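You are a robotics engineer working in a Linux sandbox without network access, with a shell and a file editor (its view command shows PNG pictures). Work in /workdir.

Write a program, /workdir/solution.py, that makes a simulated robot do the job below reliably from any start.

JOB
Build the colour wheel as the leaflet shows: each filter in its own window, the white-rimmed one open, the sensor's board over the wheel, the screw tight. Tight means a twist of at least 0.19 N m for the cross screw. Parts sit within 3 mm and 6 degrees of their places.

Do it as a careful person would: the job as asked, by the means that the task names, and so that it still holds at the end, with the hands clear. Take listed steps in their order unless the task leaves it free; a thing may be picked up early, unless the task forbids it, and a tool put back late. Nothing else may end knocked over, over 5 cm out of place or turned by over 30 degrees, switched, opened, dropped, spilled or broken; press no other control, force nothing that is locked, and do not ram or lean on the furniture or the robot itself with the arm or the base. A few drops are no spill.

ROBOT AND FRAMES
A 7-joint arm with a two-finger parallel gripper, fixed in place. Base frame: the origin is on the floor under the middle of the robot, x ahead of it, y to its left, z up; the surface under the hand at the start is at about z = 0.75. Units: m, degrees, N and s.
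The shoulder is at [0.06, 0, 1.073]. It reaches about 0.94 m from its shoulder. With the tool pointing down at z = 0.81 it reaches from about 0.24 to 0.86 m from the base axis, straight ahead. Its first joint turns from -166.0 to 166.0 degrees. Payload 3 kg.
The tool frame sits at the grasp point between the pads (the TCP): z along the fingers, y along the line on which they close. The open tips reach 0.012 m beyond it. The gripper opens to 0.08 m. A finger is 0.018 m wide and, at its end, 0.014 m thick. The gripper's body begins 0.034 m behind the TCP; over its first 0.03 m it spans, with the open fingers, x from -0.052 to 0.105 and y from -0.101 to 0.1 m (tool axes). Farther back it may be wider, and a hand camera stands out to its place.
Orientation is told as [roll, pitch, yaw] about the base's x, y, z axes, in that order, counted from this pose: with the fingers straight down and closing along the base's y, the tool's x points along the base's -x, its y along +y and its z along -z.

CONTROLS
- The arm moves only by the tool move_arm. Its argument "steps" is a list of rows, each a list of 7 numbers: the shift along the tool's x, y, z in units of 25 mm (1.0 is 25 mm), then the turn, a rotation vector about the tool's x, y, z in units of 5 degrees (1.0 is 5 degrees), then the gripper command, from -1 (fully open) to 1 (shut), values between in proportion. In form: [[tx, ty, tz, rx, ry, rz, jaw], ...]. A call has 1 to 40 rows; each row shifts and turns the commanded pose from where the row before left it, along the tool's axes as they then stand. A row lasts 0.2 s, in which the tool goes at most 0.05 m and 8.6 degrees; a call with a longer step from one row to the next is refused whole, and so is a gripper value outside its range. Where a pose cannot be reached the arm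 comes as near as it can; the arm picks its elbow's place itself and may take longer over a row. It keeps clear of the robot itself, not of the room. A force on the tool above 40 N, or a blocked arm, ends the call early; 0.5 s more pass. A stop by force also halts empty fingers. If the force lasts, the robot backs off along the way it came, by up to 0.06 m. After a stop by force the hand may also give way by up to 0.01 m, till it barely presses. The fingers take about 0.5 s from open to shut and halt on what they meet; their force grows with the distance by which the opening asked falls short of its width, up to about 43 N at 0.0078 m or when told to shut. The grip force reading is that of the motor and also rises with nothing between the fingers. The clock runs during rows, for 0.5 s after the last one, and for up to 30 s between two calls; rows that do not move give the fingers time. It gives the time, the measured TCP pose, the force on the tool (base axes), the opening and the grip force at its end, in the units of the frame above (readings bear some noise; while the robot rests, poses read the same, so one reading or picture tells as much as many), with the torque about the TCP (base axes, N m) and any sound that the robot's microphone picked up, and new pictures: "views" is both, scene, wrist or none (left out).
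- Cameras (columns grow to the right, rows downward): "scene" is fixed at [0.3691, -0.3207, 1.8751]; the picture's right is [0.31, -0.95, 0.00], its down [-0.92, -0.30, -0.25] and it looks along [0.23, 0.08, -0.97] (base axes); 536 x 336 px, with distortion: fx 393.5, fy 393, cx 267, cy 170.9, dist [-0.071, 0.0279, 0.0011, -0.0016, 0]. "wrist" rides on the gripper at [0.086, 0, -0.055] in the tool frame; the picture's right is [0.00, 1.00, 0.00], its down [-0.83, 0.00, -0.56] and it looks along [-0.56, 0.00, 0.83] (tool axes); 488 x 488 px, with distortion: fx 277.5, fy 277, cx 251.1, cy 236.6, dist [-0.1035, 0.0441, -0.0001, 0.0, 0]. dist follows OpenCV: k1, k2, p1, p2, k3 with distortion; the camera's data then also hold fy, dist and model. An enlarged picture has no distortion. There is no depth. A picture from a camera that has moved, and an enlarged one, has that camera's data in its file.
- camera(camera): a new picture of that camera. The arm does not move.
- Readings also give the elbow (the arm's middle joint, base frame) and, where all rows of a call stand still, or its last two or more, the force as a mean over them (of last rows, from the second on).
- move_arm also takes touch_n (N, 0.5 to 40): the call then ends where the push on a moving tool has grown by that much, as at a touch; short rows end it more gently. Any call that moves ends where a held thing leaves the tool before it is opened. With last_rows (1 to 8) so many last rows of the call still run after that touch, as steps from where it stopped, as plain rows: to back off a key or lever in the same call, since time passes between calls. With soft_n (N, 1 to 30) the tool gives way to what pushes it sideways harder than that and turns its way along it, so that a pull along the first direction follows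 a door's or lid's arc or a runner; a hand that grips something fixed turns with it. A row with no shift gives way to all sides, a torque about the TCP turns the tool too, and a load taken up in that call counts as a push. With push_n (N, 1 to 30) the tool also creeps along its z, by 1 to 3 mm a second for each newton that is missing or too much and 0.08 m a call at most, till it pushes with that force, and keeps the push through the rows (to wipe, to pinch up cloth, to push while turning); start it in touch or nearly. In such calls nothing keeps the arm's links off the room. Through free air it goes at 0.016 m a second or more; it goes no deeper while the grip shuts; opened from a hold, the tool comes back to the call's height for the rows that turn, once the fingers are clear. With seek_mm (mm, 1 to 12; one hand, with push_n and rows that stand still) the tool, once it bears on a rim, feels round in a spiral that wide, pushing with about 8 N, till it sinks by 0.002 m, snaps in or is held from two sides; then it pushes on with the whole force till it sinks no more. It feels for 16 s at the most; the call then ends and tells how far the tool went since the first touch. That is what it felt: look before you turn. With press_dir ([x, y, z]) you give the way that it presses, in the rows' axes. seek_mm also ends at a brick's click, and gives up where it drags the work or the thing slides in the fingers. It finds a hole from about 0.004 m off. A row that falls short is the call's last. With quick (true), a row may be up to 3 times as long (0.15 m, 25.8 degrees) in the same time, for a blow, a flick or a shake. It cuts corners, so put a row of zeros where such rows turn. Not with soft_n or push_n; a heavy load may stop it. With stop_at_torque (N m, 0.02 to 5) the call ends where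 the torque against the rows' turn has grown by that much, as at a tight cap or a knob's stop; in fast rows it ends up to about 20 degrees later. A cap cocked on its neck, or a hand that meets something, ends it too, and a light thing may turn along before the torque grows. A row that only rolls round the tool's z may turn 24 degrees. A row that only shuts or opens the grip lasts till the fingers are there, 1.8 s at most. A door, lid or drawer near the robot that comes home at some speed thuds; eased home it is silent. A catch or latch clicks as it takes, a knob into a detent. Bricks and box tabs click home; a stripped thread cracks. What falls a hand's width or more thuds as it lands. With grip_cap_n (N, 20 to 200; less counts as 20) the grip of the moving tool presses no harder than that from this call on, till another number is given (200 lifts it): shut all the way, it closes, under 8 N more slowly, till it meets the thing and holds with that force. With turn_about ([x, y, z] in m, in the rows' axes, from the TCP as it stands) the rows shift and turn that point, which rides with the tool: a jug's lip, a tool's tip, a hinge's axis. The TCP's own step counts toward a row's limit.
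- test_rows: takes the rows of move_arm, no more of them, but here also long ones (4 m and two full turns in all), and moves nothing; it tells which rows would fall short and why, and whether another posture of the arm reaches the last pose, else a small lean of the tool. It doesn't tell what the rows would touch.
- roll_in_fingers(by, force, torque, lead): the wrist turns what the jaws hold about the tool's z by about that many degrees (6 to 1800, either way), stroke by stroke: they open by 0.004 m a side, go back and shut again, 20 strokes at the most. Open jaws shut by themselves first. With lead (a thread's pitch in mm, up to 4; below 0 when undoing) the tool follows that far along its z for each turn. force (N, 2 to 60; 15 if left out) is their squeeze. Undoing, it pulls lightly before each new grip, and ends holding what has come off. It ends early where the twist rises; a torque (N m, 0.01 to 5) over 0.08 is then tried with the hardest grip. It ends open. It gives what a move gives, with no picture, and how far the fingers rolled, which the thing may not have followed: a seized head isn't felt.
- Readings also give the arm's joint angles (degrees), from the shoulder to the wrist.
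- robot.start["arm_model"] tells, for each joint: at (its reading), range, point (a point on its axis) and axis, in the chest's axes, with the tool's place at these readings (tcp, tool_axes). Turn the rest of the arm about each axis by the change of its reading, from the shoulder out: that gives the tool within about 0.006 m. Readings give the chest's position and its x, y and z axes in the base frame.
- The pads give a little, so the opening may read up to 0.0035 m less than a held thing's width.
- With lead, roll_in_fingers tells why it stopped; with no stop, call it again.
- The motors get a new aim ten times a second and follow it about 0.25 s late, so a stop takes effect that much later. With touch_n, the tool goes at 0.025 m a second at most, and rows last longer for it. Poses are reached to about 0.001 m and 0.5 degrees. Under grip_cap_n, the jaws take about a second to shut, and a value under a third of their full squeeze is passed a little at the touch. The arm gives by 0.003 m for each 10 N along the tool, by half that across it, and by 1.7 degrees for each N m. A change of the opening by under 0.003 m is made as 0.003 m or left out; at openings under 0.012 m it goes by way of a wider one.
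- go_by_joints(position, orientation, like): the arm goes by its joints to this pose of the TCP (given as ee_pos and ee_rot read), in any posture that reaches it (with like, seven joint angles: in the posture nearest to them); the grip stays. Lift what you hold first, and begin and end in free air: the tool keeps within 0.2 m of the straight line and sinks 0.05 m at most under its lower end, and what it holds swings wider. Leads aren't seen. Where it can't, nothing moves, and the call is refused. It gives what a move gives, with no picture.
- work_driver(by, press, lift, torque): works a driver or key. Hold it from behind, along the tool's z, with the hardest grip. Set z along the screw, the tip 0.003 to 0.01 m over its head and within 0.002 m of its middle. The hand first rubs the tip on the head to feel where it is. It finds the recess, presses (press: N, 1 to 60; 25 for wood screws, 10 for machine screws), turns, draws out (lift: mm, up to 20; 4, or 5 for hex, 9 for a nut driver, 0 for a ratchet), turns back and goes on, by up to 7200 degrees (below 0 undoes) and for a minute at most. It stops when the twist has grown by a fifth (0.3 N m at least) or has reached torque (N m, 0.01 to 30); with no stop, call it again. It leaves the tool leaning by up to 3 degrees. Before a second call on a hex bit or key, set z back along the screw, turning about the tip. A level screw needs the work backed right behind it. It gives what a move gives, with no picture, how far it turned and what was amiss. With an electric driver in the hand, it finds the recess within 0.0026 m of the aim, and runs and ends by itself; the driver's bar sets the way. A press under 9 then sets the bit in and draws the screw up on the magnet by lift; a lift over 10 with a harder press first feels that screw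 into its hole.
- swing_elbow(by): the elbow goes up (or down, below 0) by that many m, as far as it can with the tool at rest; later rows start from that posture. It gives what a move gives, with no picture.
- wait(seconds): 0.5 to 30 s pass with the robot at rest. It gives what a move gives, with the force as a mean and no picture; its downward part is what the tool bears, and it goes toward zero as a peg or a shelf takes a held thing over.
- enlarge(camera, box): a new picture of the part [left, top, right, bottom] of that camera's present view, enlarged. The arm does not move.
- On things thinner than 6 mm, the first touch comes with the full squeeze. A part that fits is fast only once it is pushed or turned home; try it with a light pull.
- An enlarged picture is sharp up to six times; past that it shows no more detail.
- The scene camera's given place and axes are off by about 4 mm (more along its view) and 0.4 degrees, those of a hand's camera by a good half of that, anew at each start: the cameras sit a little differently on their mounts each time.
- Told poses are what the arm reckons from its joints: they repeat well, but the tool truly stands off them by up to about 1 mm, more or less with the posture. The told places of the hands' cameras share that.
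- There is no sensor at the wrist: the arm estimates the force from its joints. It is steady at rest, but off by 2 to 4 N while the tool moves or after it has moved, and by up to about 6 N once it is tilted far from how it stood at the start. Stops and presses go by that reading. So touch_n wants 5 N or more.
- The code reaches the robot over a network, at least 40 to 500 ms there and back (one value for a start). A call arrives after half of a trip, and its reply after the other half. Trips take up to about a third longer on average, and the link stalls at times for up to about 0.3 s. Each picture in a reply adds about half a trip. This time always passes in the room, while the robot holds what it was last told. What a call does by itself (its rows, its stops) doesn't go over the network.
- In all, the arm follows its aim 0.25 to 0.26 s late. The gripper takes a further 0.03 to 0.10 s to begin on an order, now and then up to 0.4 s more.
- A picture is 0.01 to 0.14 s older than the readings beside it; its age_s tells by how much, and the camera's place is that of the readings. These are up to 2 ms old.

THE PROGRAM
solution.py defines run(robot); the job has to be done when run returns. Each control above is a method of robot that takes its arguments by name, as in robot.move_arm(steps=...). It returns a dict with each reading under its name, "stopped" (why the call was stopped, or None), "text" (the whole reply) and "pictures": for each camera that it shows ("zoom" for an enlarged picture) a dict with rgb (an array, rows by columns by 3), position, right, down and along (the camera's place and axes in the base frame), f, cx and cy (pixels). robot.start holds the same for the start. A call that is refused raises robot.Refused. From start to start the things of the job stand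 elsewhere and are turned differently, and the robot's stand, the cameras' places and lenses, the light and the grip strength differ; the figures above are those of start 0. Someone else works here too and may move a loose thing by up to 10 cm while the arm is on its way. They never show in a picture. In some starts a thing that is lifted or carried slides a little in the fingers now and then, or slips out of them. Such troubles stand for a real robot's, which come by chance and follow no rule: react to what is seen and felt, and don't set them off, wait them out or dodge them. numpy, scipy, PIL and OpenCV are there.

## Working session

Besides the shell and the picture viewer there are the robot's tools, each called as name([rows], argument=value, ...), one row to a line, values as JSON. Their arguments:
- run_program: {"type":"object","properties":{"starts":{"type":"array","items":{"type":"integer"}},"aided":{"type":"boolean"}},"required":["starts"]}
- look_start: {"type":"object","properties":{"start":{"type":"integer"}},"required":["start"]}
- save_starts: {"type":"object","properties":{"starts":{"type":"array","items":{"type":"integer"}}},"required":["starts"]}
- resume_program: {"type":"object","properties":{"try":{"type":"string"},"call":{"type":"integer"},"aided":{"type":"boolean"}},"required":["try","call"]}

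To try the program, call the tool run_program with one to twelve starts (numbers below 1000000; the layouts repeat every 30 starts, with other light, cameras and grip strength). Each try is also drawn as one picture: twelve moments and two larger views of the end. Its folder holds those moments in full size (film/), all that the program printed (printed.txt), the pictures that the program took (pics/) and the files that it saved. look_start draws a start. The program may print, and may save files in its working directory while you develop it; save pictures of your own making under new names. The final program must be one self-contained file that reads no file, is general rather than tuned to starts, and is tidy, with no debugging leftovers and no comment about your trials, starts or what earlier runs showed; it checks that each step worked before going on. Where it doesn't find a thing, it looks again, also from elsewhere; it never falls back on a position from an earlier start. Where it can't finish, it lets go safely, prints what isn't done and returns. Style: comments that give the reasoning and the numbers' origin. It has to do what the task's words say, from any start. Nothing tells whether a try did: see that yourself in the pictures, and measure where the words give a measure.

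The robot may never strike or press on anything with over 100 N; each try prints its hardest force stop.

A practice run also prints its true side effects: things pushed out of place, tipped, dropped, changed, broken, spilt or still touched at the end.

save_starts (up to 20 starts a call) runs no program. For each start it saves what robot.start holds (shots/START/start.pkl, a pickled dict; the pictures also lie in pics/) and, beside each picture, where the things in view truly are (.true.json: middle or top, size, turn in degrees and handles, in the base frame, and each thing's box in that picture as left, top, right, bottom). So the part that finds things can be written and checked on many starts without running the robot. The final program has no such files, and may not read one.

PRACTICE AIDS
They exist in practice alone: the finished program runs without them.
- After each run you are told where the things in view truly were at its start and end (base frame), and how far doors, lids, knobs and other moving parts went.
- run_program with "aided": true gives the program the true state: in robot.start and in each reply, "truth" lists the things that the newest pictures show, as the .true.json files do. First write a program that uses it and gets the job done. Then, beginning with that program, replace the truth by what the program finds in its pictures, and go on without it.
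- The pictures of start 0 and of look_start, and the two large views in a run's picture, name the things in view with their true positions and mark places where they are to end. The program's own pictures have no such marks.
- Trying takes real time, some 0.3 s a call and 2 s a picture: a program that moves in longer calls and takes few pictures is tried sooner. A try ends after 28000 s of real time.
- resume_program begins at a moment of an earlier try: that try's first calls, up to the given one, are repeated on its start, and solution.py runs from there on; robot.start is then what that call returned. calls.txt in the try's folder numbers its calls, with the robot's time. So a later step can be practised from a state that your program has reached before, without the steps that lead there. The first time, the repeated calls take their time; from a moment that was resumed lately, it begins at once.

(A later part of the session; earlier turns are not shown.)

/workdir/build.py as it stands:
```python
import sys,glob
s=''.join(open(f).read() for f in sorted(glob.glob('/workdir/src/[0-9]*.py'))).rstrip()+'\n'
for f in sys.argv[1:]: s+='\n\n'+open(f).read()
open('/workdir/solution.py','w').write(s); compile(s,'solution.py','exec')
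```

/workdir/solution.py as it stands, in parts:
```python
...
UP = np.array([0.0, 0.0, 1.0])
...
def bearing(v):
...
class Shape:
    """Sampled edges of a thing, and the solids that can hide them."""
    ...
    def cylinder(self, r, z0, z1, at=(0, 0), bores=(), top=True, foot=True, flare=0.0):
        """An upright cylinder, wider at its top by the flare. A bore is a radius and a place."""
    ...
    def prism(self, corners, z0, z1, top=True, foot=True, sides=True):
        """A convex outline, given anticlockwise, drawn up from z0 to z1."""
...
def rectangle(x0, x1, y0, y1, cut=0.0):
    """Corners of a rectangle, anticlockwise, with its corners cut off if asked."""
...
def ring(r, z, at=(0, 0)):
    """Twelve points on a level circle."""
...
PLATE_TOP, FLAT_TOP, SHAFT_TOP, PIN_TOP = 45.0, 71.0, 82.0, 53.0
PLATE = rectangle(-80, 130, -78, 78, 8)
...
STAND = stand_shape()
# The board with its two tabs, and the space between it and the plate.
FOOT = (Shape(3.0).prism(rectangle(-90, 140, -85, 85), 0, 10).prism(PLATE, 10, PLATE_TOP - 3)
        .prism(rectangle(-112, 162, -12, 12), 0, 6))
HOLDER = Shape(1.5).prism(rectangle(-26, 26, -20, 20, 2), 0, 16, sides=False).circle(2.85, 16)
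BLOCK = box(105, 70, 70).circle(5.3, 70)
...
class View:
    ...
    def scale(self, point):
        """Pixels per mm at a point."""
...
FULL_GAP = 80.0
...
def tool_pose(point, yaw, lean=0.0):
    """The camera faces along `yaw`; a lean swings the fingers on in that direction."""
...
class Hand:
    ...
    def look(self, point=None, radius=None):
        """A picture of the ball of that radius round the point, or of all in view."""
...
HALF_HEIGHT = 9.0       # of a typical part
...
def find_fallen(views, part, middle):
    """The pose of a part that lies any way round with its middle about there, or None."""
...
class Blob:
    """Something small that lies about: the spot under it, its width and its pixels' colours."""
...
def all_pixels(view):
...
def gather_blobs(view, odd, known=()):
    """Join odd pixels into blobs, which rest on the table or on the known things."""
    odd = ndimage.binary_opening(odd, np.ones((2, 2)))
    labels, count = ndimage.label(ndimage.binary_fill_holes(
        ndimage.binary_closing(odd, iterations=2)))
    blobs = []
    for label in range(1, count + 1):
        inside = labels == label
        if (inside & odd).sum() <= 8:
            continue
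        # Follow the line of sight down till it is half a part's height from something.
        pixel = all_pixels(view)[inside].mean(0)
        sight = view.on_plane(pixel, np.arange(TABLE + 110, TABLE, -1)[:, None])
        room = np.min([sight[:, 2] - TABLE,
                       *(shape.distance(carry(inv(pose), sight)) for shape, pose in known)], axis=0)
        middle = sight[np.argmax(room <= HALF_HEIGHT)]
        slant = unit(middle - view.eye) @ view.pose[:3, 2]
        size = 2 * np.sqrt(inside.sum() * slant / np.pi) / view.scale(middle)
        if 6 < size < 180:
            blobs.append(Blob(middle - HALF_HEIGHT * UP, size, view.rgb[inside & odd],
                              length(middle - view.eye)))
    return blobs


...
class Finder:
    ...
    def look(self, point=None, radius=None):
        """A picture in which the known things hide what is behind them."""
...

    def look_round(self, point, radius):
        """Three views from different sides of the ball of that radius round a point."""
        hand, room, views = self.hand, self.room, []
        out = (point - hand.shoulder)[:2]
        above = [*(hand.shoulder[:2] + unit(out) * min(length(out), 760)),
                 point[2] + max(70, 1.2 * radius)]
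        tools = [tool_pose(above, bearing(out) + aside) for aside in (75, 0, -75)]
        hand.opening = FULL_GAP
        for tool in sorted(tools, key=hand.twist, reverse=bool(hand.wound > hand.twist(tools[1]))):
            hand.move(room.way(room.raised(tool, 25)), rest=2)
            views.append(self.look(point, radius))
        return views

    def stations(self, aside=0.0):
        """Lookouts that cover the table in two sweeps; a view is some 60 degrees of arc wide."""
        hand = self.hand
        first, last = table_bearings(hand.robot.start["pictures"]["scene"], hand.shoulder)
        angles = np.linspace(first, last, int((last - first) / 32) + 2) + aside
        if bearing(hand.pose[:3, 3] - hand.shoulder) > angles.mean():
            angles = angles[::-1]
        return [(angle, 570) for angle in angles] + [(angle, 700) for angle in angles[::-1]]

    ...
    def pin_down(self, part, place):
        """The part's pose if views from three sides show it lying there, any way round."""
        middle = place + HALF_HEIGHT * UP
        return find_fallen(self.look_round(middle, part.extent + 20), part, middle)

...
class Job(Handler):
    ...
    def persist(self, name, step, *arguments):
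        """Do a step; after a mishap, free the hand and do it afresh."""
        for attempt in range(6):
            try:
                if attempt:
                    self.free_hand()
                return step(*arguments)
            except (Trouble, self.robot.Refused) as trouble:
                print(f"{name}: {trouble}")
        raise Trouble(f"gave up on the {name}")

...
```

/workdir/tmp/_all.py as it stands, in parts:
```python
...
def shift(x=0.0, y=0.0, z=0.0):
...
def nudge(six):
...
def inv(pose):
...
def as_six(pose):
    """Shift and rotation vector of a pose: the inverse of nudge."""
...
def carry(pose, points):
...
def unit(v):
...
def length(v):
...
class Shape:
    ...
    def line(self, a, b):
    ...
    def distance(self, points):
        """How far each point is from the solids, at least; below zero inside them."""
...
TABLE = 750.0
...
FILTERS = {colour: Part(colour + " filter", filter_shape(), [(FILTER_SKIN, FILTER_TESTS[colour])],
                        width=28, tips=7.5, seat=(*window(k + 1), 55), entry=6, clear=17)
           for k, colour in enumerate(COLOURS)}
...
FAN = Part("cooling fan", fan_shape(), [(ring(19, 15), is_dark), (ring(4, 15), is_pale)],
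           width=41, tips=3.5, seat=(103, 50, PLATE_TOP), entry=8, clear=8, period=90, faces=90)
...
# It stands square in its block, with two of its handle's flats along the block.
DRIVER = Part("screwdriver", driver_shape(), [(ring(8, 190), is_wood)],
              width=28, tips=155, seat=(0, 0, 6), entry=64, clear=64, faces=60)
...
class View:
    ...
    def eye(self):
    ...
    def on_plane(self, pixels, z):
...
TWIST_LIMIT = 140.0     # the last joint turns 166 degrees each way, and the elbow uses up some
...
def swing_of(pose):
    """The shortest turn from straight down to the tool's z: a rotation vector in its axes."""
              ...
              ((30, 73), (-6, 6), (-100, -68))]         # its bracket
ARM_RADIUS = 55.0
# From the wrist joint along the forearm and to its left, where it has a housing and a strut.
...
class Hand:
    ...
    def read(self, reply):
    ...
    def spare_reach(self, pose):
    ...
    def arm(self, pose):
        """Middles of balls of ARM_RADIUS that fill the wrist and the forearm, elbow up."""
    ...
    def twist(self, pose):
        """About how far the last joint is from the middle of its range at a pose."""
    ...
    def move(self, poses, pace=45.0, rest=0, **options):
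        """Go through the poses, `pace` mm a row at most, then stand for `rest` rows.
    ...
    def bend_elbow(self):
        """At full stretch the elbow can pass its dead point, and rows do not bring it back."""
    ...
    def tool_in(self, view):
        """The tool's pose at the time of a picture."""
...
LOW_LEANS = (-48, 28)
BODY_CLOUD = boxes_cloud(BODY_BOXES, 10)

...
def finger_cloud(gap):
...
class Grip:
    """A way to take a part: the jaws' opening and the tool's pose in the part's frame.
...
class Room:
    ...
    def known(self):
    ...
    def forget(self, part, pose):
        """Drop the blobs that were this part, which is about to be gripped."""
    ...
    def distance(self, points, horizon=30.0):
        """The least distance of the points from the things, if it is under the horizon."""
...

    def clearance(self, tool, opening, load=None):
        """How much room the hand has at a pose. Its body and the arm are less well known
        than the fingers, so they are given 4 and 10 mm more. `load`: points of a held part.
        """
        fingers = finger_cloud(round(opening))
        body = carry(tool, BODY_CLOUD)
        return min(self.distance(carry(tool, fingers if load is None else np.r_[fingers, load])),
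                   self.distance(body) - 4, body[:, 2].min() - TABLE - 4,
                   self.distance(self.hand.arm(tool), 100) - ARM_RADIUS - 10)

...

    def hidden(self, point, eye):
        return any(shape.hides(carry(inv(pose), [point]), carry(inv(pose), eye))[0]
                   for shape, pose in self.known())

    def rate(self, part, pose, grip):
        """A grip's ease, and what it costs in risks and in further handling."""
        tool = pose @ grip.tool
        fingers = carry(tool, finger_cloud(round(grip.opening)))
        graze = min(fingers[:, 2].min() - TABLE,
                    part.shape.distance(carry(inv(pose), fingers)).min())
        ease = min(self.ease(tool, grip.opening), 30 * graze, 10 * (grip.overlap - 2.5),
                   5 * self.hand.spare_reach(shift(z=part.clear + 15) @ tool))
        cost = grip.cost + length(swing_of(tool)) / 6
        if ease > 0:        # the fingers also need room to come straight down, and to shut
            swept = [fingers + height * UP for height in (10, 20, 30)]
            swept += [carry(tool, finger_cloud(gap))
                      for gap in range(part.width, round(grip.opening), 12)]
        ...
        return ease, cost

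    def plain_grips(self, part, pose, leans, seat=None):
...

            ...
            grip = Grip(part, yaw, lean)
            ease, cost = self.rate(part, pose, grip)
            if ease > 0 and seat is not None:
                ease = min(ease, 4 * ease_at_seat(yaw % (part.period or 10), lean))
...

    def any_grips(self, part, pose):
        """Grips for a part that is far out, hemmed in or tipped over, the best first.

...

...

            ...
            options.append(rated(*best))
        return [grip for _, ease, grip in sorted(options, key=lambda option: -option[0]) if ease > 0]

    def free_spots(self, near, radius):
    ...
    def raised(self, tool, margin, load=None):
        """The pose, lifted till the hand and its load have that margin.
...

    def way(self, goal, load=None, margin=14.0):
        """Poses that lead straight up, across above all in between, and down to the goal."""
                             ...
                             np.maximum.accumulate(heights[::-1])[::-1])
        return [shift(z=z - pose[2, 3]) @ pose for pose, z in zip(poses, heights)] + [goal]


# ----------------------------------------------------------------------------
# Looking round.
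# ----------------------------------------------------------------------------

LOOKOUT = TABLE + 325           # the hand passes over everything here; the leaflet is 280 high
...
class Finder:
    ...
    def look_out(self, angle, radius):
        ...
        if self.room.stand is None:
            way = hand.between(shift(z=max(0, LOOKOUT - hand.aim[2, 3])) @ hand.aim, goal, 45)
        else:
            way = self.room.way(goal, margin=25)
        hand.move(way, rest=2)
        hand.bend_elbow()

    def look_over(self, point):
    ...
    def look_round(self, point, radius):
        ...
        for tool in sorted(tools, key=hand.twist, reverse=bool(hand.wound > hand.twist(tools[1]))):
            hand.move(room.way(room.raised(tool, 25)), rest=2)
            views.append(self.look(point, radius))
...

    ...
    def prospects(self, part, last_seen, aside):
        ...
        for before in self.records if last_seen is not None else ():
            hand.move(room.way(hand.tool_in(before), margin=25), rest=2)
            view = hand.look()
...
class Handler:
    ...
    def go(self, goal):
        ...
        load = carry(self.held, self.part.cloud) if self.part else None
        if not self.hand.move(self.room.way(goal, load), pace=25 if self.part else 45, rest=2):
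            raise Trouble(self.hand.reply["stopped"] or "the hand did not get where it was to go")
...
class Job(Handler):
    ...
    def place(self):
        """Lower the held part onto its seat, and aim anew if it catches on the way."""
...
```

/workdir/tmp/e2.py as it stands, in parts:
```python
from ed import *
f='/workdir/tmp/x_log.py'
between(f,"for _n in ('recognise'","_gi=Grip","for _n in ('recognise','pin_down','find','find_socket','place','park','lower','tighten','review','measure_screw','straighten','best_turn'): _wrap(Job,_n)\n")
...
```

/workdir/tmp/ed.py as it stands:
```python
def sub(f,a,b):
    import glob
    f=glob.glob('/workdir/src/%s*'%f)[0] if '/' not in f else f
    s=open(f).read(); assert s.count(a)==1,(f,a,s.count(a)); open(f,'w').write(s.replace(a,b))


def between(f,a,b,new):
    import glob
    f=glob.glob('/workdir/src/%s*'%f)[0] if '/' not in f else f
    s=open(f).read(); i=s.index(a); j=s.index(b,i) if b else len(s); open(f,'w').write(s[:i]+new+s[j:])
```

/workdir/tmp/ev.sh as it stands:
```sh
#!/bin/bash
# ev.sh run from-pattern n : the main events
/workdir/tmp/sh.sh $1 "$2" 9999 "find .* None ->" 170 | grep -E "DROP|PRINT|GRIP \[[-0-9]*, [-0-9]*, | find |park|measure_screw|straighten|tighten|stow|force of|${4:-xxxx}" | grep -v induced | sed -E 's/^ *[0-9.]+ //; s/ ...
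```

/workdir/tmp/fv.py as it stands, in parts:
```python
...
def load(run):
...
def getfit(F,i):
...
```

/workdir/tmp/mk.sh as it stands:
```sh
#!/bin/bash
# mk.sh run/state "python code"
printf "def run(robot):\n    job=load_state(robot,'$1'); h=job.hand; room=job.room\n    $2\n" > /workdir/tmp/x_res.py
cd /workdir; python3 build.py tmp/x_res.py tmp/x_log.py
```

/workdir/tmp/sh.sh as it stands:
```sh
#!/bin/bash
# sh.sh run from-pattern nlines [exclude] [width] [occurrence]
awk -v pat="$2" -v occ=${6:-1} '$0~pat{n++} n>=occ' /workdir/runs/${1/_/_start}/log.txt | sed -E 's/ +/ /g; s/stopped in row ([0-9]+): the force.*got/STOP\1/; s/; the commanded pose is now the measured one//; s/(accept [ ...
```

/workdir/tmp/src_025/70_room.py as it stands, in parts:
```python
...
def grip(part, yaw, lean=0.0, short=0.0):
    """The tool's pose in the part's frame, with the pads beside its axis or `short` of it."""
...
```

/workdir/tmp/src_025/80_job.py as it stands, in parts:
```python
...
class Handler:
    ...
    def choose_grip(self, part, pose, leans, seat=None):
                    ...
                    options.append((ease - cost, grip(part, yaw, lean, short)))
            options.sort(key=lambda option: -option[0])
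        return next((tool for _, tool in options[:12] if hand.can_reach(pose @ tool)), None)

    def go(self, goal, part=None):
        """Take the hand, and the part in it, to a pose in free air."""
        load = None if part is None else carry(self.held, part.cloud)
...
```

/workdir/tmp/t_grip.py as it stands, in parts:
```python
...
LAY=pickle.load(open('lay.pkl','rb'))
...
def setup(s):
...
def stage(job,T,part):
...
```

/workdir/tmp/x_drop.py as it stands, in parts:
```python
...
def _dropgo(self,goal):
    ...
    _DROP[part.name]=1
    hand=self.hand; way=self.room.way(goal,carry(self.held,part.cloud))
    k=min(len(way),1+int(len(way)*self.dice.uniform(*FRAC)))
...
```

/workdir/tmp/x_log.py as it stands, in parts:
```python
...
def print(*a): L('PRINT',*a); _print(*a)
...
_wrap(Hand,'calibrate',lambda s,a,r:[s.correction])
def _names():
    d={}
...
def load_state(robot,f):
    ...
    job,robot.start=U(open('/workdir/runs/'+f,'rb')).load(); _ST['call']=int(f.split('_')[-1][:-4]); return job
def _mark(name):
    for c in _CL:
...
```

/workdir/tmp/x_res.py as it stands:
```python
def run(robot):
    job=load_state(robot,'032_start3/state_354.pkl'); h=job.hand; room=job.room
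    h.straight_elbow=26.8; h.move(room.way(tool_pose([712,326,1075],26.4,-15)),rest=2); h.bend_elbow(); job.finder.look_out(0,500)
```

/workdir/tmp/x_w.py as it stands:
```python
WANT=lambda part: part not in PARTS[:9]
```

```bash
cd /workdir/tmp && python3 - <<'E'
from ed import *
sub('70','''zip(poses, heights)] + [goal]
''','''zip(poses, heights)] + [goal]

    def travel(self, goal, load=None, margin=14.0):
        """Take the hand that way, at half speed with a load. Tells whether it got there."""
        self.hand.bend_elbow()
        return self.hand.move(self.way(goal, load, margin), 45 if load is None else 25, rest=2)
''')
sub('70','def way(self, goal, load=None, margin=14.0)','def way(self, goal, load, margin)')
sub('80','''            way = hand.between(shift(z=max(0, LOOKOUT - hand.aim[2, 3])) @ hand.aim, goal, 45)
        else:
            way = self.room.way(goal, margin=25)
        hand.move(way, rest=2)
        hand.bend_elbow()
''','''            high = shift(z=max(0, LOOKOUT - hand.aim[2, 3])) @ hand.aim
            hand.move(hand.between(high, goal, 45), rest=2)
        else:
            self.room.travel(goal, margin=25)
''')
sub('80','hand.move(room.way(room.raised(tool, 25)), rest=2)','room.travel(room.raised(tool, 25))')
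sub('80','hand.move(room.way(hand.tool_in(before), margin=25), rest=2)','room.travel(hand.tool_in(before), margin=25)')
sub('80','if not self.hand.move(self.room.way(goal, load), pace=25 if self.part else 45, rest=2):','if not self.room.travel(goal, load):')
E
cat > off.py <<'E'
from fv import *
_t=open('/workdir/tmp/x_log.py').read()
import pickle as _pickle
_ST={}
exec(_t[_t.index('def _names'):_t.index('def _mark')])
class Fake: pass
def state(f): return load_state(Fake(),f.replace('_','_start',1))
_gi=Grip.__init__
def _ginit(s,part,*a,**k): _gi(s,part,*a,**k); s.n=[int(x) for x in a]
Grip.__init__=_ginit
def grips(job,part,pose,n=4):
    import time; t=time.time(); r=job.room; G=r.any_grips(part,pose)
    for g in G[:n]: print(g.n,'rate %.1f %.1f'%r.rate(part,pose,g),'clear %.1f'%r.clearance(pose@g.tool,g.opening),'swing %.0f'%length(swing_of(pose@g.tool)),'overlap',g.overlap)
    print(len(G),'%.0fs'%(time.time()-t)); return G
E
ls ../runs/032_start22/ | grep state_7; python3 - <<'E'
from off import *
job=state('032_22/state_703.pkl'); pose=nudge([651.39,-156.98,773.79,-89.55,9.22,8.08]); job.room.forget(FAN,pose)
grips(job,FAN,pose)
job=state('031_21/state_406.pkl'); pose=nudge([517.25,367.60,812.85,-35.30,-44.73,-0.61])
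grips(job,FILTERS['purple'],pose)
E
```

```text
state_702.pkl
state_703.pkl
[80, 28, 10, 0, 0, 0] rate 12.1 17.3 clear 6.7 swing 62 overlap 9.0
[90, 34, 6, 0, 0, 0] rate 12.2 18.4 clear 7.0 swing 57 overlap 9.5
[80, 34, 4, 0, 0, 0] rate 12.8 19.3 clear 7.9 swing 56 overlap 9.5
[85, 34, 4, 0, 0, 0] rate 11.8 18.4 clear 6.4 swing 56 overlap 9.5
10 4s
[315, -48, -2, 2, 0, 0] rate 5.3 3.4 clear 2.1 swing 11 overlap 4.25
[315, -46, -4, 0, 0, 0] rate 5.8 4.0 clear 2.2 swing 12 overlap 3.75
[320, -48, -2, 0, 0, 0] rate 4.1 2.5 clear 1.7 swing 9 overlap 6.25
[320, -48, -2, 0, 0, 0] rate 4.1 2.5 clear 1.7 swing 9 overlap 6.25
9 4s
```

```bash
cd /workdir/tmp && cat t_grip.py
```

```text
from dev import *
import time
LAY=pickle.load(open('lay.pkl','rb'))
class R: pass
_gi=Grip.__init__
def _ginit(s,part,*a,**k): _gi(s,part,*a,**k); s.n=[int(x) for x in a]
Grip.__init__=_ginit
def setup(s):
    r=R(); r.start=pickle.load(open(f'/workdir/shots/{s}/start.pkl','rb')); job=Job(r); job.hand.can_reach=lambda g:True
    stand,fx,T=LAY[s]; room=job.room; room.stand=stand
    room.fixtures={eval(k):q for k,q in fx.items() if q is not None}; room.fixtures[DRIVER.shape]=room.fixtures[BLOCK]@DRIVER.seat
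    return job,T
def stage(job,T,part):
    room=job.room; room.fitted={}; i=PARTS.index(part)
    for q in PARTS[:i]: room.fitted[q]=room.seat(q)
    room.blobs=[Blob(T[q.name][:3,3],q.size,np.zeros((1,3)),0) for q in PARTS[i+1:] if q.name in T]
if __name__=='__main__':
  for s in (map(int,sys.argv[1:]) if sys.argv[1:] else range(30)):
    if s==10: continue
    job,T=setup(s); out=[]; room=job.room; tm=[]
    for part in PARTS+[DRIVER]:
        if part is DRIVER:
            stage(job,T,FAN); pose=room.fixtures.pop(DRIVER.shape); gs=room.plain_grips(part,pose,[0])
        else:
            if part.name not in T: continue
            stage(job,T,part); pose=T[part.name]; t=time.process_time()
            gs=room.plain_grips(part,pose,(0,8,-8,18,-18),room.seat(part)); tm.append(time.process_time()-t)
        if not gs:
            t=time.process_time(); gs=room.any_grips(part,pose)
            out.append('%s r%.0f %s (%.0fs)'%(part.name.split()[0],np.hypot(pose[0,3]-60,pose[1,3]),'NONE' if not gs else '%s e%.1f'%(gs[0].n,room.rate(part,pose,gs[0])[0]),time.process_time()-t))
    print(s,'%.1f'%max(tm),', '.join(out),flush=True)
```

```bash
cd /workdir/tmp && sed -i 's/room.fitted\[q\]=room.seat(q)/room.fitted[q]=np.eye(4)/; s/ (%.0fs)//; s/,time.process_time()-t))$/))/' t_grip.py && (python3 t_grip.py $(seq 0 14) > g1.txt & python3 t_grip.py $(seq 15 29) > g2.txt; wait; cat g1.txt g2.txt | sed 's/, 0, 0, 0, 0//g; s/, /,/g; s/screwdriver/drv/')
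```

```text
0 1.0 home r759 [90,0] e13.3,drv r927 [240,56,4,0,0,0] e12.3
1 1.1 drv r804 [300,8] e14.4
2 1.0 
3 1.0 shaft r769 [105,-4,-6,2,0,0] e8.6,retaining r862 [335,-26,6,0,0,1] e3.0,home r854 [0,-42] e11.8
4 1.1 
5 1.1 red r866 NONE,blue r861 [5,-26] e10.6
6 1.4 drv r860 [300,28] e15.0
7 0.9 drv r857 [300,26] e14.9
8 0.9 drv r874 [240,24] e13.0
9 1.1 home r889 [90,36,6,10,0,0] e11.4,drv r816 [120,10] e14.9
11 1.1 home r801 [270,4] e12.4
12 1.0 cooling r887 [5,-50,-10,2,0,0] e8.6,home r555 [270,-8] e12.8,drv r817 [240,10] e14.8
13 1.1 drv r898 [60,38] e14.2
14 1.0 drv r895 [300,44] e14.7
15 1.3 
16 1.1 drv r828 [240,10] e13.4
17 1.1 drv r830 [300,16] e14.9
18 0.9 
19 1.1 drv r805 [120,6] e14.8
20 0.9 drv r875 [240,28] e14.2
21 1.2 cooling r861 [270,24,2,0,0,1] e11.9,drv r910 [60,44] e13.9
22 1.4 purple r878 [175,-30,-4,0,0,0] e7.1,drv r916 [240,48] e14.0
23 1.0 
24 1.0 drv r878 [240,26] e13.2
25 0.9 drv r851 [240,18] e13.9
26 1.2 yellow r855 [95,24,0,0,0,1] e12.4,cross r889 [310,-48] e9.4,drv r924 [55,60,2,0,0,0] e14.2
27 0.9 drv r824 [300,14] e14.9
28 0.9 home r732 [90,0] e12.3,drv r852 [240,18] e14.0
29 0.9 teal r704 [165,6,4,0,-6,0] e12.3
```

```bash
cd /workdir/tmp && head -30 t_top.py | cut -c1-150 | head -8; python3 - <<'E'
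from t_grip import *
job,T=setup(5); room=job.room; part=FILTERS['red']; stage(job,T,part); pose=T[part.name]
print('red',as_six(pose)); 
for k,v in LAY[5][1].items(): print(k,None if v is None else as_six(v))
print('stand',as_six(room.stand)); print([(b.place[:2].round(),) for b in room.blobs])
im=np.full((700,700,3),255,np.uint8)
def P(p): return np.c_[350-(p[:,1]-pose[1,3]),250-(p[:,0]-pose[0,3])].astype(np.int32)
for sh,q in room.known()+[(b.shape,shift(*b.place)) for b in room.blobs]+[(part.shape,pose)]:
    for h in sh.hulls: cv2.polylines(im,[cv2.convexHull(P(carry(q,h)))],True,(0,0,255) if sh is part.shape else (0,0,0))
cv2.line(im,*map(tuple,P(np.array([pose[:3,3],job.hand.shoulder])).tolist()),(255,0,0))
cv2.imwrite('a.png',im[100:600,100:600])
E
```

```text
from t_grip import *
def top(job,part,pose,tool=None,opening=40,k=0.85,n=400):
    im=np.full((n,n,3),255,np.uint8); c=pose[:3,3]; R=turn(z=-bearing(c-job.hand.shoulder))
    def px(P):
        q=carry(R,P-c); return np.c_[n/2-k*q[:,1],n*.35-k*q[:,0]].astype(np.int32)
    items=job.room.known()+[(b.shape,shift(*b.place)) for b in job.room.blobs]+[(part.shape,pose)]
    for sh,p in items:
        for h in sh.hulls: cv2.polylines(im,[cv2.convexHull(px(carry(p,h)))],True,(0,0,255) if p is pose else (0,0,0),1,cv2.LINE_AA)
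red [ 739. -537.  750.    0.    0.  139.]
LEAFLET [ 954.8  -189.19  738.72   47.09  -48.47  -80.87]
BLOCK [ 706.5  -436.5   750.      0.      0.     87.26]
BIN [1035.   -553.    750.      0.      0.     86.44]
HOLDER [ 756. -312.  750.    0.    0.   85.]
stand [ 683.94 -103.1   750.28    0.      0.    -89.59]
[(array([ 425., -489.]),), (array([ 563., -243.]),), (array([ 891., -224.]),), (array([ 620., -579.]),), (array([822., 155.]),), (array([ 513., -533.]),), (array([773., 293.]),), (array([654., 181.]),)]
```

View /workdir/tmp/a.png

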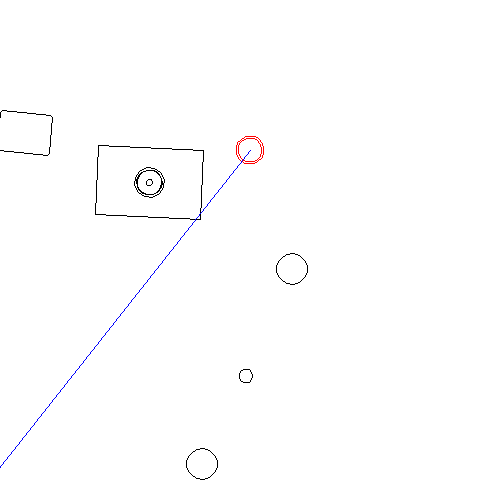

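```bash
cd /workdir/tmp && cat > t_l5.py <<'E'
from t_grip import *
from scipy.optimize import minimize
job,T=setup(5); room=job.room; part=FILTERS['red']; stage(job,T,part); pose=shift(*T[part.name][:3,3]); h=job.hand
def terms(x,aside,rmax):
    g=Grip(part,x[0],x[1],np.clip(x[2],-7,7),np.clip(x[3],-7,4),np.clip(x[4],-rmax,rmax),aside); tool=pose@g.tool
    f=carry(tool,finger_cloud(round(g.opening)))
    return np.array([h.spare_reach(tool)-3,(TWIST_LIMIT-abs(h.twist(tool)))/2,room.clearance(tool,g.opening)-.5,3*(f[:,2].min()-TABLE)])
rng=np.random.default_rng(0)
for rmax in map(int,sys.argv[1:]):
  for aside in (0,1,-1):
    best=[]
    for yaw in range(0,360,30):
        x=np.array([yaw,25*np.cos(np.radians(yaw+38)),0,0,0.]); v=terms(x,aside,rmax).min()
        for i in range(400):
            y=x+rng.normal(0,1,5)*[6,4,2,2,5]*(rng.random(5)<.6)*(1-i/450); w=terms(y,aside,rmax).min()
            if w>v: x,v=y,w
        best.append((v,x))
    v,x=max(best,key=lambda b:b[0]); print(rmax,aside,'%.1f'%v,x.round(),terms(x,aside,rmax).round(1),flush=True)
E
python3 t_l5.py 12 & python3 t_l5.py 30; wait
```

```text
12 0 -8.9 [142. -27.   6.   5.   5.] [ 1.8  1.7 -8.9 24.1]
30 0 -7.8 [324.  26.   2.   5. -26.] [-7.8 51.8 -7.8 -7.7]
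12 1 -3.2 [130. -26.   8.   4.   7.] [ 3.1  6.6 -3.2  7.5]
30 1 -3.2 [130. -26.   8.   4.   7.] [ 3.1  6.6 -3.2  7.5]
12 -1 -5.5 [311.  23.   2.   7.  -7.] [ 4.7 43.6 -5.5  5.6]
30 -1 -5.5 [311.  23.   2.   7.  -7.] [ 4.7 43.6 -5.5  5.6]
```

```bash
cd /workdir/tmp && sed -i 's/3\*(f\[:,2\].min()-TABLE)\])/30*(f[:,2].min()-TABLE-.5),10*(g.overlap-3)])/; s/range(400)/range(700)/; s/i\/450/i\/750/' t_l5.py && (python3 t_l5.py 12 & python3 t_l5.py 30; wait)
```

```text
12 0 -9.4 [142. -26.   5.   3.   5.] [  1.4   1.9  -9.4 195.3  -5. ]
30 0 -9.4 [142. -26.   5.   3.   5.] [  1.4   1.9  -9.4 195.3  -5. ]
12 1 -4.1 [129. -25.   4.   8.   7.] [ 3.4  7.1 -4.1 43.7  0. ]
30 1 -4.1 [129. -25.   4.   8.   7.] [ 3.4  7.1 -4.1 43.7  0. ]
30 -1 -5.8 [-43.  25.  -5.   1.  -2.] [ -0.8  46.1  -5.8 152.6   5. ]
12 -1 -5.8 [-43.  25.  -5.   1.  -2.] [ -0.8  46.1  -5.8 152.6   5. ]
```

```bash
cd /workdir/tmp && python3 - <<'E'
from ed import *
between('70','    def clearance(','    def hidden(','''    def clearance(self, tool, opening, load=None, doubt=DOUBT):
        """How much room the hand has at a pose. `load`: points of a held part."""
        fingers = finger_cloud(round(opening))
        body = carry(tool, BODY_CLOUD)
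        return min(self.distance(carry(tool, fingers if load is None else np.r_[fingers, load])),
                   self.distance(body) - doubt, body[:, 2].min() - TABLE - DOUBT,
                   self.distance(self.hand.arm(tool), 100) - ARM_RADIUS - doubt)

    def ease(self, tool, opening, doubt=DOUBT):
        """How good a pose is for work: roomy, and well inside the arm's and last joint's range.

        Below zero it is of no use. The first 2 mm of room matter most, and 7 mm are enough.
        """
        twist = abs(self.hand.twist(tool))
        leeway = min(self.hand.spare_reach(tool) - 3, (TWIST_LIMIT - twist) / 2)
        if leeway > -30:
            leeway = min(leeway, self.clearance(tool, opening, doubt=doubt) - 0.5)
        return (min(leeway, 7) + 4 * min(leeway, 2)) * (1 - twist / 400)

''')
sub('50','ARM_RADIUS = 55.0','ARM_RADIUS = 61.0       # it is about 55 mm thick, but the arm picks its elbow\'s place itself')
sub('70','''BODY_CLOUD =''','''DOUBT = 4.0             # the hand's body and the arm are less well known than the fingers
BODY_CLOUD =''')
sub('70','def rate(self, part, pose, grip):','def rate(self, part, pose, grip, doubt=DOUBT):')
sub('70','ease = min(self.ease(tool, grip.opening), 30','ease = min(self.ease(tool, grip.opening, doubt), 30')
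sub('70','''    def any_grips(self, part, pose):''','''    def any_grips(self, part, pose, doubt=DOUBT):''')
sub('70','''            ease, cost = self.rate(part, pose, grip)
            return ease - cost, ease, grip''','''            ease, cost = self.rate(part, pose, grip, doubt)
            return ease - cost / (1 if ease > 0 else 5) + 1000 * (ease > 0), ease, grip''')
sub('70','''        return [grip for _, ease, grip in sorted(options, key=lambda option: -option[0]) if ease > 0]
''','''        options.sort(key=lambda option: -option[0])
        grips = [grip for _, ease, grip in options if ease > 0]
        # As a last resort, count on the hand's rounded corners and on its stopping at a touch.
        return grips if grips or doubt < 0 else self.any_grips(part, pose, -3.0)
''')
E
python3 t_grip.py 5 3 | sed 's/, 0, 0, 0, 0//g; s/, /,/g' & python3 t_grip.py 22 26 | sed 's/, 0, 0, 0, 0//g; s/, /,/g'; wait
```

```text
22 1.0 purple r878 [175,-30,-4,0,0,0] e7.1,screwdriver r916 [240,48] e14.0
26 1.1 yellow r855 [95,24,0,0,0,1] e12.4,cross r889 [310,-48] e9.4,screwdriver r924 [55,60,2,0,0,0] e14.2
5 1.0 red r866 [-10,-26,4,2,6,1] e-23.0,blue r861 [5,-26] e10.6
3 0.9 shaft r769 [105,-6,-6,2,0,0] e8.9,retaining r862 [335,-26,6,0,0,1] e3.0,home r854 [0,-42] e11.8
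```

```bash
cd /workdir; sed -i 's/way=self.room.way(goal,carry(self.held,part.cloud))/way=self.room.way(goal,carry(self.held,part.cloud),14)/' tmp/x_drop.py; printf 'WANT=lambda part: part not in PARTS[:10]\nSEED=1; FRAC=(0.3,0.95)\n' > tmp/x_w.py; python3 build.py tmp/x_drop.py tmp/x_w.py tmp/x_log.py; sed -i 's/for attempt in range(6)/for attempt in range(4)/' solution.py
```

```text
(no output)
```

run_program(starts=[5,7])

```text
start 5: the program ran to its end; ended at 1800 s after 904 calls; force stops 0; side effects: none; picture: runs/035_start5/film.png
truly, at the start (base frame, m): shaft spacer middle [0.835, -0.058, 0.756], turned 79.0 degrees; wheel disc middle [0.466, -0.078, 0.757], turned -72.0 degrees; red filter middle [0.739, -0.537, 0.758], turned 139.0 degrees; orange filter middle [0.567, -0.328, 0.758], turned -84.0 degrees; yellow filter middle [0.644, -0.328, 0.758], turned 137.0 degrees; green filter middle [0.849, -0.167, 0.758], turned 22.0 degrees; teal filter middle [0.62, -0.579, 0.758], turned -142.0 degrees; blue filter middle [0.891, -0.224, 0.758], turned 143.0 degrees; purple filter middle [0.563, -0.243, 0.758], turned -107.0 degrees; pink filter middle [0.425, -0.489, 0.758], turned -169.0 degrees; retaining disc middle [0.822, 0.155, 0.756], turned 152.0 degrees; home sensor middle [0.654, 0.181, 0.764], turned -98.0 degrees; cooling fan middle [0.773, 0.293, 0.757], turned -5.0 degrees; cross screw middle [0.513, -0.533, 0.759], turned 76.0 degrees
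truly, at the end (base frame, m): wheel disc middle [0.675, -0.099, 0.814], turned -91.0 degrees; red filter middle [0.637, -0.131, 0.813], turned 131.0 degrees; orange filter middle [0.666, -0.148, 0.813], turned -65.0 degrees; yellow filter middle [0.7, -0.143, 0.813], turned -43.0 degrees; green filter middle [0.722, -0.117, 0.813], turned 12.0 degrees; teal filter middle [0.722, -0.083, 0.813], turned -53.0 degrees; blue filter middle [0.701, -0.057, 0.813], turned -177.0 degrees; purple filter middle [0.667, -0.05, 0.813], turned -87.0 degrees; pink filter middle [0.638, -0.067, 0.813], turned -109.0 degrees; retaining disc middle [0.675, -0.099, 0.827], turned 86.0 degrees; home sensor middle [0.667, -0.18, 0.809], turned -90.0 degrees; cooling fan middle [0.725, -0.203, 0.802], turned -180.0 degrees; cross screw middle [0.675, -0.1, 0.828], turned 47.0 degrees; screw holder middle [0.74, -0.308, 0.758], turned -90.0 degrees; cross screwdriver middle [0.696, -0.431, 0.851], turned 130.0 degrees; leaflet middle [1.049, -0.187, 0.883], turned -90.0 degrees
red filter: it is no longer where it was
retaining disc: (induced drop)
cross screw: (induced drop)
screwdriver: (induced drop)
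cooling fan: (induced drop)
home sensor: (induced drop)
The colour wheel is built.

start 7: the program ran to its end; ended at 1029 s after 529 calls; force stops 0; side effects: none; picture: runs/035_start7/film.png
truly, at the start (base frame, m): shaft spacer middle [0.723, 0.15, 0.756], turned -54.0 degrees; wheel disc middle [0.61, 0.059, 0.757], turned 93.0 degrees; red filter middle [0.737, -0.199, 0.758], turned 78.0 degrees; orange filter middle [0.45, -0.271, 0.758], turned -153.0 degrees; yellow filter middle [0.379, -0.289, 0.758], turned -26.0 degrees; green filter middle [0.564, -0.338, 0.758], turned 171.0 degrees; teal filter middle [0.399, -0.355, 0.758], turned -33.0 degrees; blue filter middle [0.522, -0.527, 0.758], turned -17.0 degrees; purple filter middle [0.455, -0.501, 0.758], turned -59.0 degrees; pink filter middle [0.641, -0.418, 0.758], turned 67.0 degrees; retaining disc middle [0.432, 0.139, 0.756], turned 91.0 degrees; home sensor middle [0.631, 0.248, 0.764], turned -130.0 degrees; cooling fan middle [0.692, 0.279, 0.757], turned 61.0 degrees
truly, at the end (base frame, m): wheel disc middle [0.625, -0.15, 0.814], turned -89.0 degrees; red filter middle [0.587, -0.183, 0.813], turned 78.0 degrees; orange filter middle [0.617, -0.2, 0.813], turned -2.0 degrees; yellow filter middle [0.65, -0.193, 0.813], turned -5.0 degrees; green filter middle [0.672, -0.167, 0.813], turned 151.0 degrees; teal filter middle [0.671, -0.132, 0.813], turned 66.0 degrees; blue filter middle [0.649, -0.107, 0.813], turned 14.0 degrees; purple filter middle [0.615, -0.102, 0.813], turned -18.0 degrees; pink filter middle [0.586, -0.119, 0.813], turned 77.0 degrees; retaining disc middle [0.625, -0.15, 0.827], turned 31.0 degrees; home sensor middle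 [0.631, 0.248, 0.764], turned -130.0 degrees; cooling fan middle [0.692, 0.279, 0.757], turned 61.0 degrees; cross screw middle [0.615, -0.29, 0.762], turned -83.0 degrees; cross screwdriver middle [0.791, -0.437, 0.851], turned -109.0 degrees; screw holder middle [0.695, -0.36, 0.758], turned -90.0 degrees; leaflet middle [0.973, -0.132, 0.883], turned -92.0 degrees
teal filter: it is no longer where it was
retaining disc: (induced drop)
cross screw: (induced drop)
cross screw: it is nowhere to be seen
cross screw: it is nowhere to be seen
cross screw: it is nowhere to be seen
Stopped: gave up on the cross screw
Not done: the cross screw is not on its seat; the cooling fan is not on its seat; the home sensor is not on its seat; the screw is not tight; the wheel is not turned straight.
```

```bash
cd /workdir; tmp/ev.sh 035_5 "install red" 26 | cut -c1-120; tmp/ev.sh 035_7 "install cross" 12 "fallen|pin_down"| cut -c1-120; ls runs/035_start7/pics | wc -l;  grep -n "DROP cross" runs/035_start7/log.txt | cut -c1-30; ls runs/035_start7/pics | sed -n '330,334p'
```

```text
c169 choose_grip -> GRIP [130, -28, 0, 2, 6, 1] twist 126.0 spare 15.2 clear -5.8
c171 PRINT red: it is no longer where it was
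c180 find red (741.3 -534.6 757.8) -> [686.8 -515.3 750.6 0.1 0.1 -0.1]
c181 choose_grip -> GRIP [235, -30, 0, 2, -12, 0] twist -133.8 spare 12.4 clear 1.0
c193 park -> None
c201 find red (578.1 -497.5 758.4) -> [576.7 -497.1 750.5 0.6 0.3 0.0]
c282 GRIP [330, 26, 0, 0, 0, 0] twist -60.1 spare 9.7 clear 11.0
c294 park -> None
c302 find blue (603.7 -340.6 756.6) -> [603.4 -339.7 750.1 0.3 -0.0 0.0]
c377 !!! DROP retaining disc [756.1 45.7 810.6 0.0 0.0 -7.4] frac 8/18
c389 find retaining disc (738.5 22.7 852.1) -> [748.9 33.5 750.3 0.0 0.2 -0.2]
c423 !!! DROP cross screw [635.9 -206.7 829.0 -0.9 0.1 81.7] frac 19/26
c437 find cross screw (628.8 -176.1 875.5) -> [637.9 -206.0 795.1 0.1 0.0 0.0]
c473 measure_screw -> 2.6
c477 >>> tighten
c493 !!! DROP screwdriver [682.2 -234.3 849.5 -0.2 -0.2 89.2] frac 11/19
c497 >>> tighten
c525 find screwdriver (676.1 -258.9 1017.3) -> [699.4 -350.4 751.6 -63.1 -16.5 4.1]
c526 GRIP [0, -48, 0, 0, 0, 0] twist -98.9 spare 206.8 clear 9.6
c541 >>> stow_driver 
c626 >>> stow_driver 
c693 tighten -> None
c694 >>> stow_driver 
c710 measure_screw -> 6.4
c725 !!! DROP cooling fan [743.6 -9.5 836.9 0.1 0.0 -56.1] frac 17/28
c737 find cooling fan (761.2 -24.1 880.5) -> [743.8 39.7 765.2 15.6 179.3 -0.1]
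c365 !!! DROP cross screw [594.7 -195.9 843.6 -0.0 0.4 80.2] frac 13/17
c399 fit#108 fallen SCREW.shape 0.1 [616.2 -273.7 789.7 22.8 -9.8 -1.2]
c399 fit#109 fallen SCREW.shape 0.2 [617.9 -281.2 791.3 25.0 -79.3 3.4]
c399 fit#110 fallen SCREW.shape 0.1 [615.1 -276.5 818.5 86.0 -143.6 17.3]
c399 pin_down cross screw (614.2 -280.6 795.0) -> None
c411 fit#111 fallen SCREW.shape 0.3 [695.5 270.1 749.5 12.5 -0.1 -0.0]
c411 fit#112 fallen SCREW.shape 0.3 [695.3 270.3 749.4 13.4 3.1 0.3]
c411 fit#113 fallen SCREW.shape 0.3 [698.5 277.0 775.1 140.3 -1.0 -2.1]
c411 fit#114 fallen SCREW.shape 0.4 [698.5 277.7 775.0 137.1 -0.8 -1.8]
c411 fit#115 fallen SCREW.shape 0.3 [689.3 271.3 776.2 79.9 -138.8 -2.0]
c411 fit#116 fallen SCREW.shape 0.3 [689.3 271.4 776.2 79.7 -138.0 -0.4]
c411 pin_down cross screw (688.1 261.8 750.0) -> None
424
562: 608.9 c365 !!! DROP cross
482_zoom.png
484_zoom.json
484_zoom.png
486_zoom.json
486_zoom.png
```

```bash
cd /workdir/tmp; ls ../runs/035_start7/pics | grep -E "^3[4-9].*png" | tr '\n' ' ' | sed 's/_zoom.png//g'; K=0.7 python3 fv.py 035_7 108r; python3 - <<'E'
import cv2,numpy as np,glob
a=cv2.imread('/workdir/tmp/a.png'); fs=[f for f in sorted(glob.glob('/workdir/runs/035_start7/pics/37*png'))][:3]
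b=np.hstack([cv2.resize(cv2.imread(f),(342,342)) for f in fs]); cv2.imwrite('/workdir/tmp/a.png',np.vstack([b,a]))
E
```

```text
341 343 346 348 349 352 357 366 368 370 372 376 381 384 385 386 392 394 396 399 
```

View /workdir/tmp/a.png

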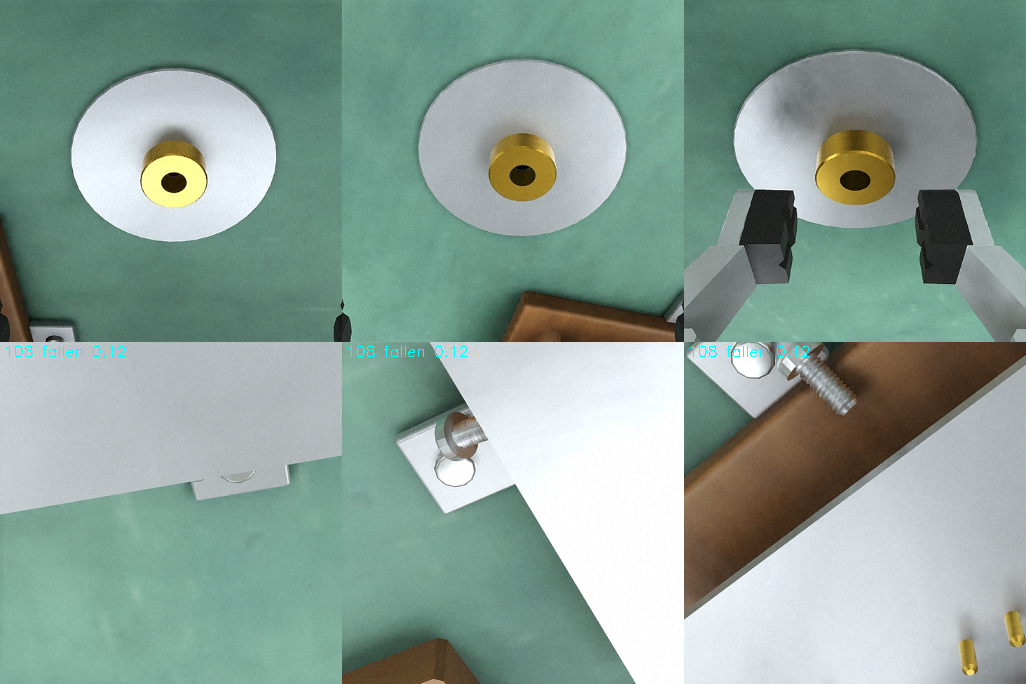

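```bash
cd /workdir/tmp; python3 - <<'E'
from off import *
F=load('035_7'); vs,*_=getfit(F,108); job=state('035_7/state_368.pkl'); S=inv(job.room.stand)
def tri(obs):
    A=np.zeros((3,3)); b=np.zeros(3)
    for v,p in obs:
        d=unit(vs[v].on_plane(np.array(p),750)-vs[v].eye); M=np.eye(3)-np.outer(d,d); A+=M; b+=M@vs[v].eye
    return carry(S,np.linalg.solve(A,b))
print(tri([(0,(283,224)),(1,(77,140))]),tri([(0,(413,209)),(1,(144,244))]),tri([(1,(161,183)),(2,(98,24))]))
print(tri([(0,(283,224)),(1,(144,244))]),tri([(0,(413,209)),(1,(77,140))]))
E
```

```text
[162.76 -11.25   1.65] [162.83  11.38   3.43] [152.4   -0.26   6.73]
[147.33  -7.26  31.68] [183.7    9.8  -36.87]
```

```bash
cd /workdir/tmp && python3 - <<'E'
from ed import *
between('30','# The board with its two tabs','HOLDER =','''# The board with its two bolted tabs, and the space between it and the plate.
FOOT = (Shape(3.0).prism(rectangle(-90, 140, -85, 85), 0, 10).prism(PLATE, 10, PLATE_TOP - 3)
        .prism(rectangle(-112, 162, -12, 12), 0, 3)
        .cylinder(5, 3, 6, (-102, 0)).cylinder(5, 3, 6, (152, 0)))
''')
between('60','        # Follow the line of sight','    return blobs','''        # Follow the line of sight down to half a part's height above what it meets. Where it
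        # passes close by an edge before that, the thing may as well lie on that edge.
        pixel = all_pixels(view)[inside].mean(0)
        sight = view.on_plane(pixel, np.arange(TABLE + 110, TABLE - 2, -1)[:, None])
        room = np.min([sight[:, 2] - TABLE,
                       *(shape.distance(carry(inv(pose), sight)) for shape, pose in known)], axis=0)
        first, last = np.argmax(room <= HALF_HEIGHT), np.argmax(room <= 0) - int(HALF_HEIGHT)
        for middle in sight[[first, last] if last - first > 10 else [first]]:
            slant = unit(middle - view.eye) @ view.pose[:3, 2]
            size = 2 * np.sqrt(inside.sum() * slant / np.pi) / view.scale(middle)
            if 6 < size < 180:
                blobs.append(Blob(middle - HALF_HEIGHT * UP, size, view.rgb[inside & odd],
                                  length(middle - view.eye)))
''')
between('80','    def look_round','    def stations','''    def look_round(self, point, radius, wanted=()):
        """Three views from different sides of the ball of that radius round a point.

        The sides are chosen so that the fewest of the wanted points are hidden.
        """
        hand, room, views = self.hand, self.room, []
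        out = (point - hand.shoulder)[:2]
        above = [*(hand.shoulder[:2] + unit(out) * min(length(out), 760)),
                 point[2] + max(70, 1.2 * radius)]
        tools = {aside: room.raised(tool_pose(above, bearing(out) + aside), 25)
                 for aside in range(-75, 176, 25)}
        hidden = {aside: sum(room.hidden(spot, (tool @ hand.mount)[:3, 3]) for spot in wanted)
                  for aside, tool in tools.items()}
        sides = min(itertools.combinations(tools, 3),
                    key=lambda three: sum(map(hidden.get, three)) - min(*np.diff(three), 75) / 15)
        hand.opening = FULL_GAP
        for aside in sides[::-1] if hand.wound > hand.twist(tools[sides[1]]) else sides:
            room.travel(room.raised(tools[aside], 25))
            views.append(self.look(point, radius))
        return views

''')
sub('80','''        return find_fallen(self.look_round(middle, part.extent + 20), part, middle)''','''        views = self.look_round(middle, part.extent + 20, middle + ring(part.size / 3, 0))
        return find_fallen(views, part, middle)''')
E
./mk.sh 035_start7/state_368.pkl "job.free_hand(); job.persist('screw',job.install,SCREW); job.persist('screw',job.start_screw)"; sed -i 's/for attempt in range(6)/for attempt in range(3)/' ../solution.py
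```

```text
(no output)
```

resume_program(try="035_start7", call=368)

```text
start 7: the program ran to its end; ended at 1256 s after 241 calls; force stops 0; side effects: none; picture: runs/036_start7/film.png
truly, at the start (base frame, m): shaft spacer middle [0.723, 0.15, 0.756], turned -54.0 degrees; wheel disc middle [0.61, 0.059, 0.757], turned 93.0 degrees; red filter middle [0.737, -0.199, 0.758], turned 78.0 degrees; orange filter middle [0.45, -0.271, 0.758], turned -153.0 degrees; yellow filter middle [0.379, -0.289, 0.758], turned -26.0 degrees; green filter middle [0.564, -0.338, 0.758], turned 171.0 degrees; teal filter middle [0.399, -0.355, 0.758], turned -33.0 degrees; blue filter middle [0.522, -0.527, 0.758], turned -17.0 degrees; purple filter middle [0.455, -0.501, 0.758], turned -59.0 degrees; pink filter middle [0.641, -0.418, 0.758], turned 67.0 degrees; retaining disc middle [0.432, 0.139, 0.756], turned 91.0 degrees; home sensor middle [0.631, 0.248, 0.764], turned -130.0 degrees; cooling fan middle [0.692, 0.279, 0.757], turned 61.0 degrees
truly, at the end (base frame, m): wheel disc middle [0.625, -0.15, 0.814], turned -89.0 degrees; red filter middle [0.587, -0.183, 0.813], turned 78.0 degrees; orange filter middle [0.617, -0.2, 0.813], turned -2.0 degrees; yellow filter middle [0.65, -0.193, 0.813], turned -5.0 degrees; green filter middle [0.672, -0.167, 0.813], turned 151.0 degrees; teal filter middle [0.671, -0.132, 0.813], turned 66.0 degrees; blue filter middle [0.649, -0.107, 0.813], turned 14.0 degrees; purple filter middle [0.615, -0.102, 0.813], turned -18.0 degrees; pink filter middle [0.586, -0.119, 0.813], turned 77.0 degrees; retaining disc middle [0.625, -0.15, 0.827], turned 31.0 degrees; home sensor middle [0.631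, 0.248, 0.764], turned -130.0 degrees; cooling fan middle [0.692, 0.279, 0.757], turned 61.0 degrees; cross screw middle [0.625, -0.15, 0.832], turned 16.0 degrees; screw holder middle [0.695, -0.36, 0.758], turned -90.0 degrees; cross screwdriver middle [0.791, -0.437, 0.851], turned -109.0 degrees; leaflet middle [0.973, -0.132, 0.883], turned -92.0 degrees
screw: the hand cannot get at it
```

```bash
cd /workdir; tmp/ev.sh 036_7 "c369" 32 "pin_down|lower|measure_held ->|GRIP"| cut -c1-120
```

```text
c389 pin_down cross screw (638.3 235.0 750.0) -> None
c397 pin_down cross screw (960.8 78.1 750.0) -> None
c411 pin_down cross screw (614.8 -297.4 753.0) -> [614.1 -282.3 766.7 113.6 3.8 7.6]
c411 find cross screw (587.4 -165.1 889.2) -> [614.1 -282.3 766.7 113.6 3.8 7.6]
c412 GRIP [95, -84, -8, -6, 0, 0] twist 79.7 spare 123.8 clear 1.1
c419 measure_held -> None [13.6 0.2 -13.3 69.4 -62.8 -74.6] gap 9.5
c422 lower -> 2.3
c424 park -> None
c432 pin_down cross screw (574.5 -364.8 750.0) -> None
c458 pin_down cross screw (574.4 -365.2 750.0) -> None
c466 pin_down cross screw (573.8 -360.2 750.0) -> [577.4 -374.4 752.9 -73.5 -24.7 -5.1]
c466 find cross screw (576.8 -370.4 757.4) -> [577.4 -374.4 752.9 -73.5 -24.7 -5.1]
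c467 GRIP [290, -74, -4, 0, 0, 0] twist -85.1 spare 186.7 clear 6.3
c474 measure_held -> None [19.7 0.2 -13.3 -44.3 -65.1 59.6] gap 9.5
c477 lower -> 2.0
c479 park -> None
c487 pin_down cross screw (579.7 -368.3 750.0) -> [578.5 -378.0 752.7 -77.1 9.8 0.6]
c487 find cross screw (578.1 -375.8 757.7) -> [578.5 -378.0 752.7 -77.1 9.8 0.6]
c488 GRIP [265, -74, -6, 0, 0, 0] twist -106.6 spare 163.7 clear 7.8
c495 measure_held -> None [17.8 -0.0 -14.2 -60.6 -55.2 80.1] gap 9.5
c498 lower -> 2.1
c500 park -> None
c508 pin_down cross screw (579.7 -365.8 750.0) -> [578.0 -375.2 752.8 -76.4 13.5 -2.3]
c508 find cross screw (578.3 -373.9 757.7) -> [578.0 -375.2 752.8 -76.4 13.5 -2.3]
c509 GRIP [260, -74, -4, 0, 0, 0] twist -112.4 spare 174.7 clear 6.7
c516 measure_held -> None [19.1 0.4 -12.8 -63.1 -54.7 85.1] gap 9.5
c519 lower -> 2.2
c521 park -> None
c521 PRINT screw: the hand cannot get at it
c530 pin_down cross screw (579.1 -368.2 750.0) -> [578.4 -378.0 752.7 -77.2 9.7 0.7]
c530 find cross screw (578.2 -375.7 757.7) -> [578.4 -378.0 752.7 -77.2 9.7 0.7]
c531 GRIP [265, -74, -6, 0, 0, 0] twist -106.6 spare 164.0 clear 7.7
```

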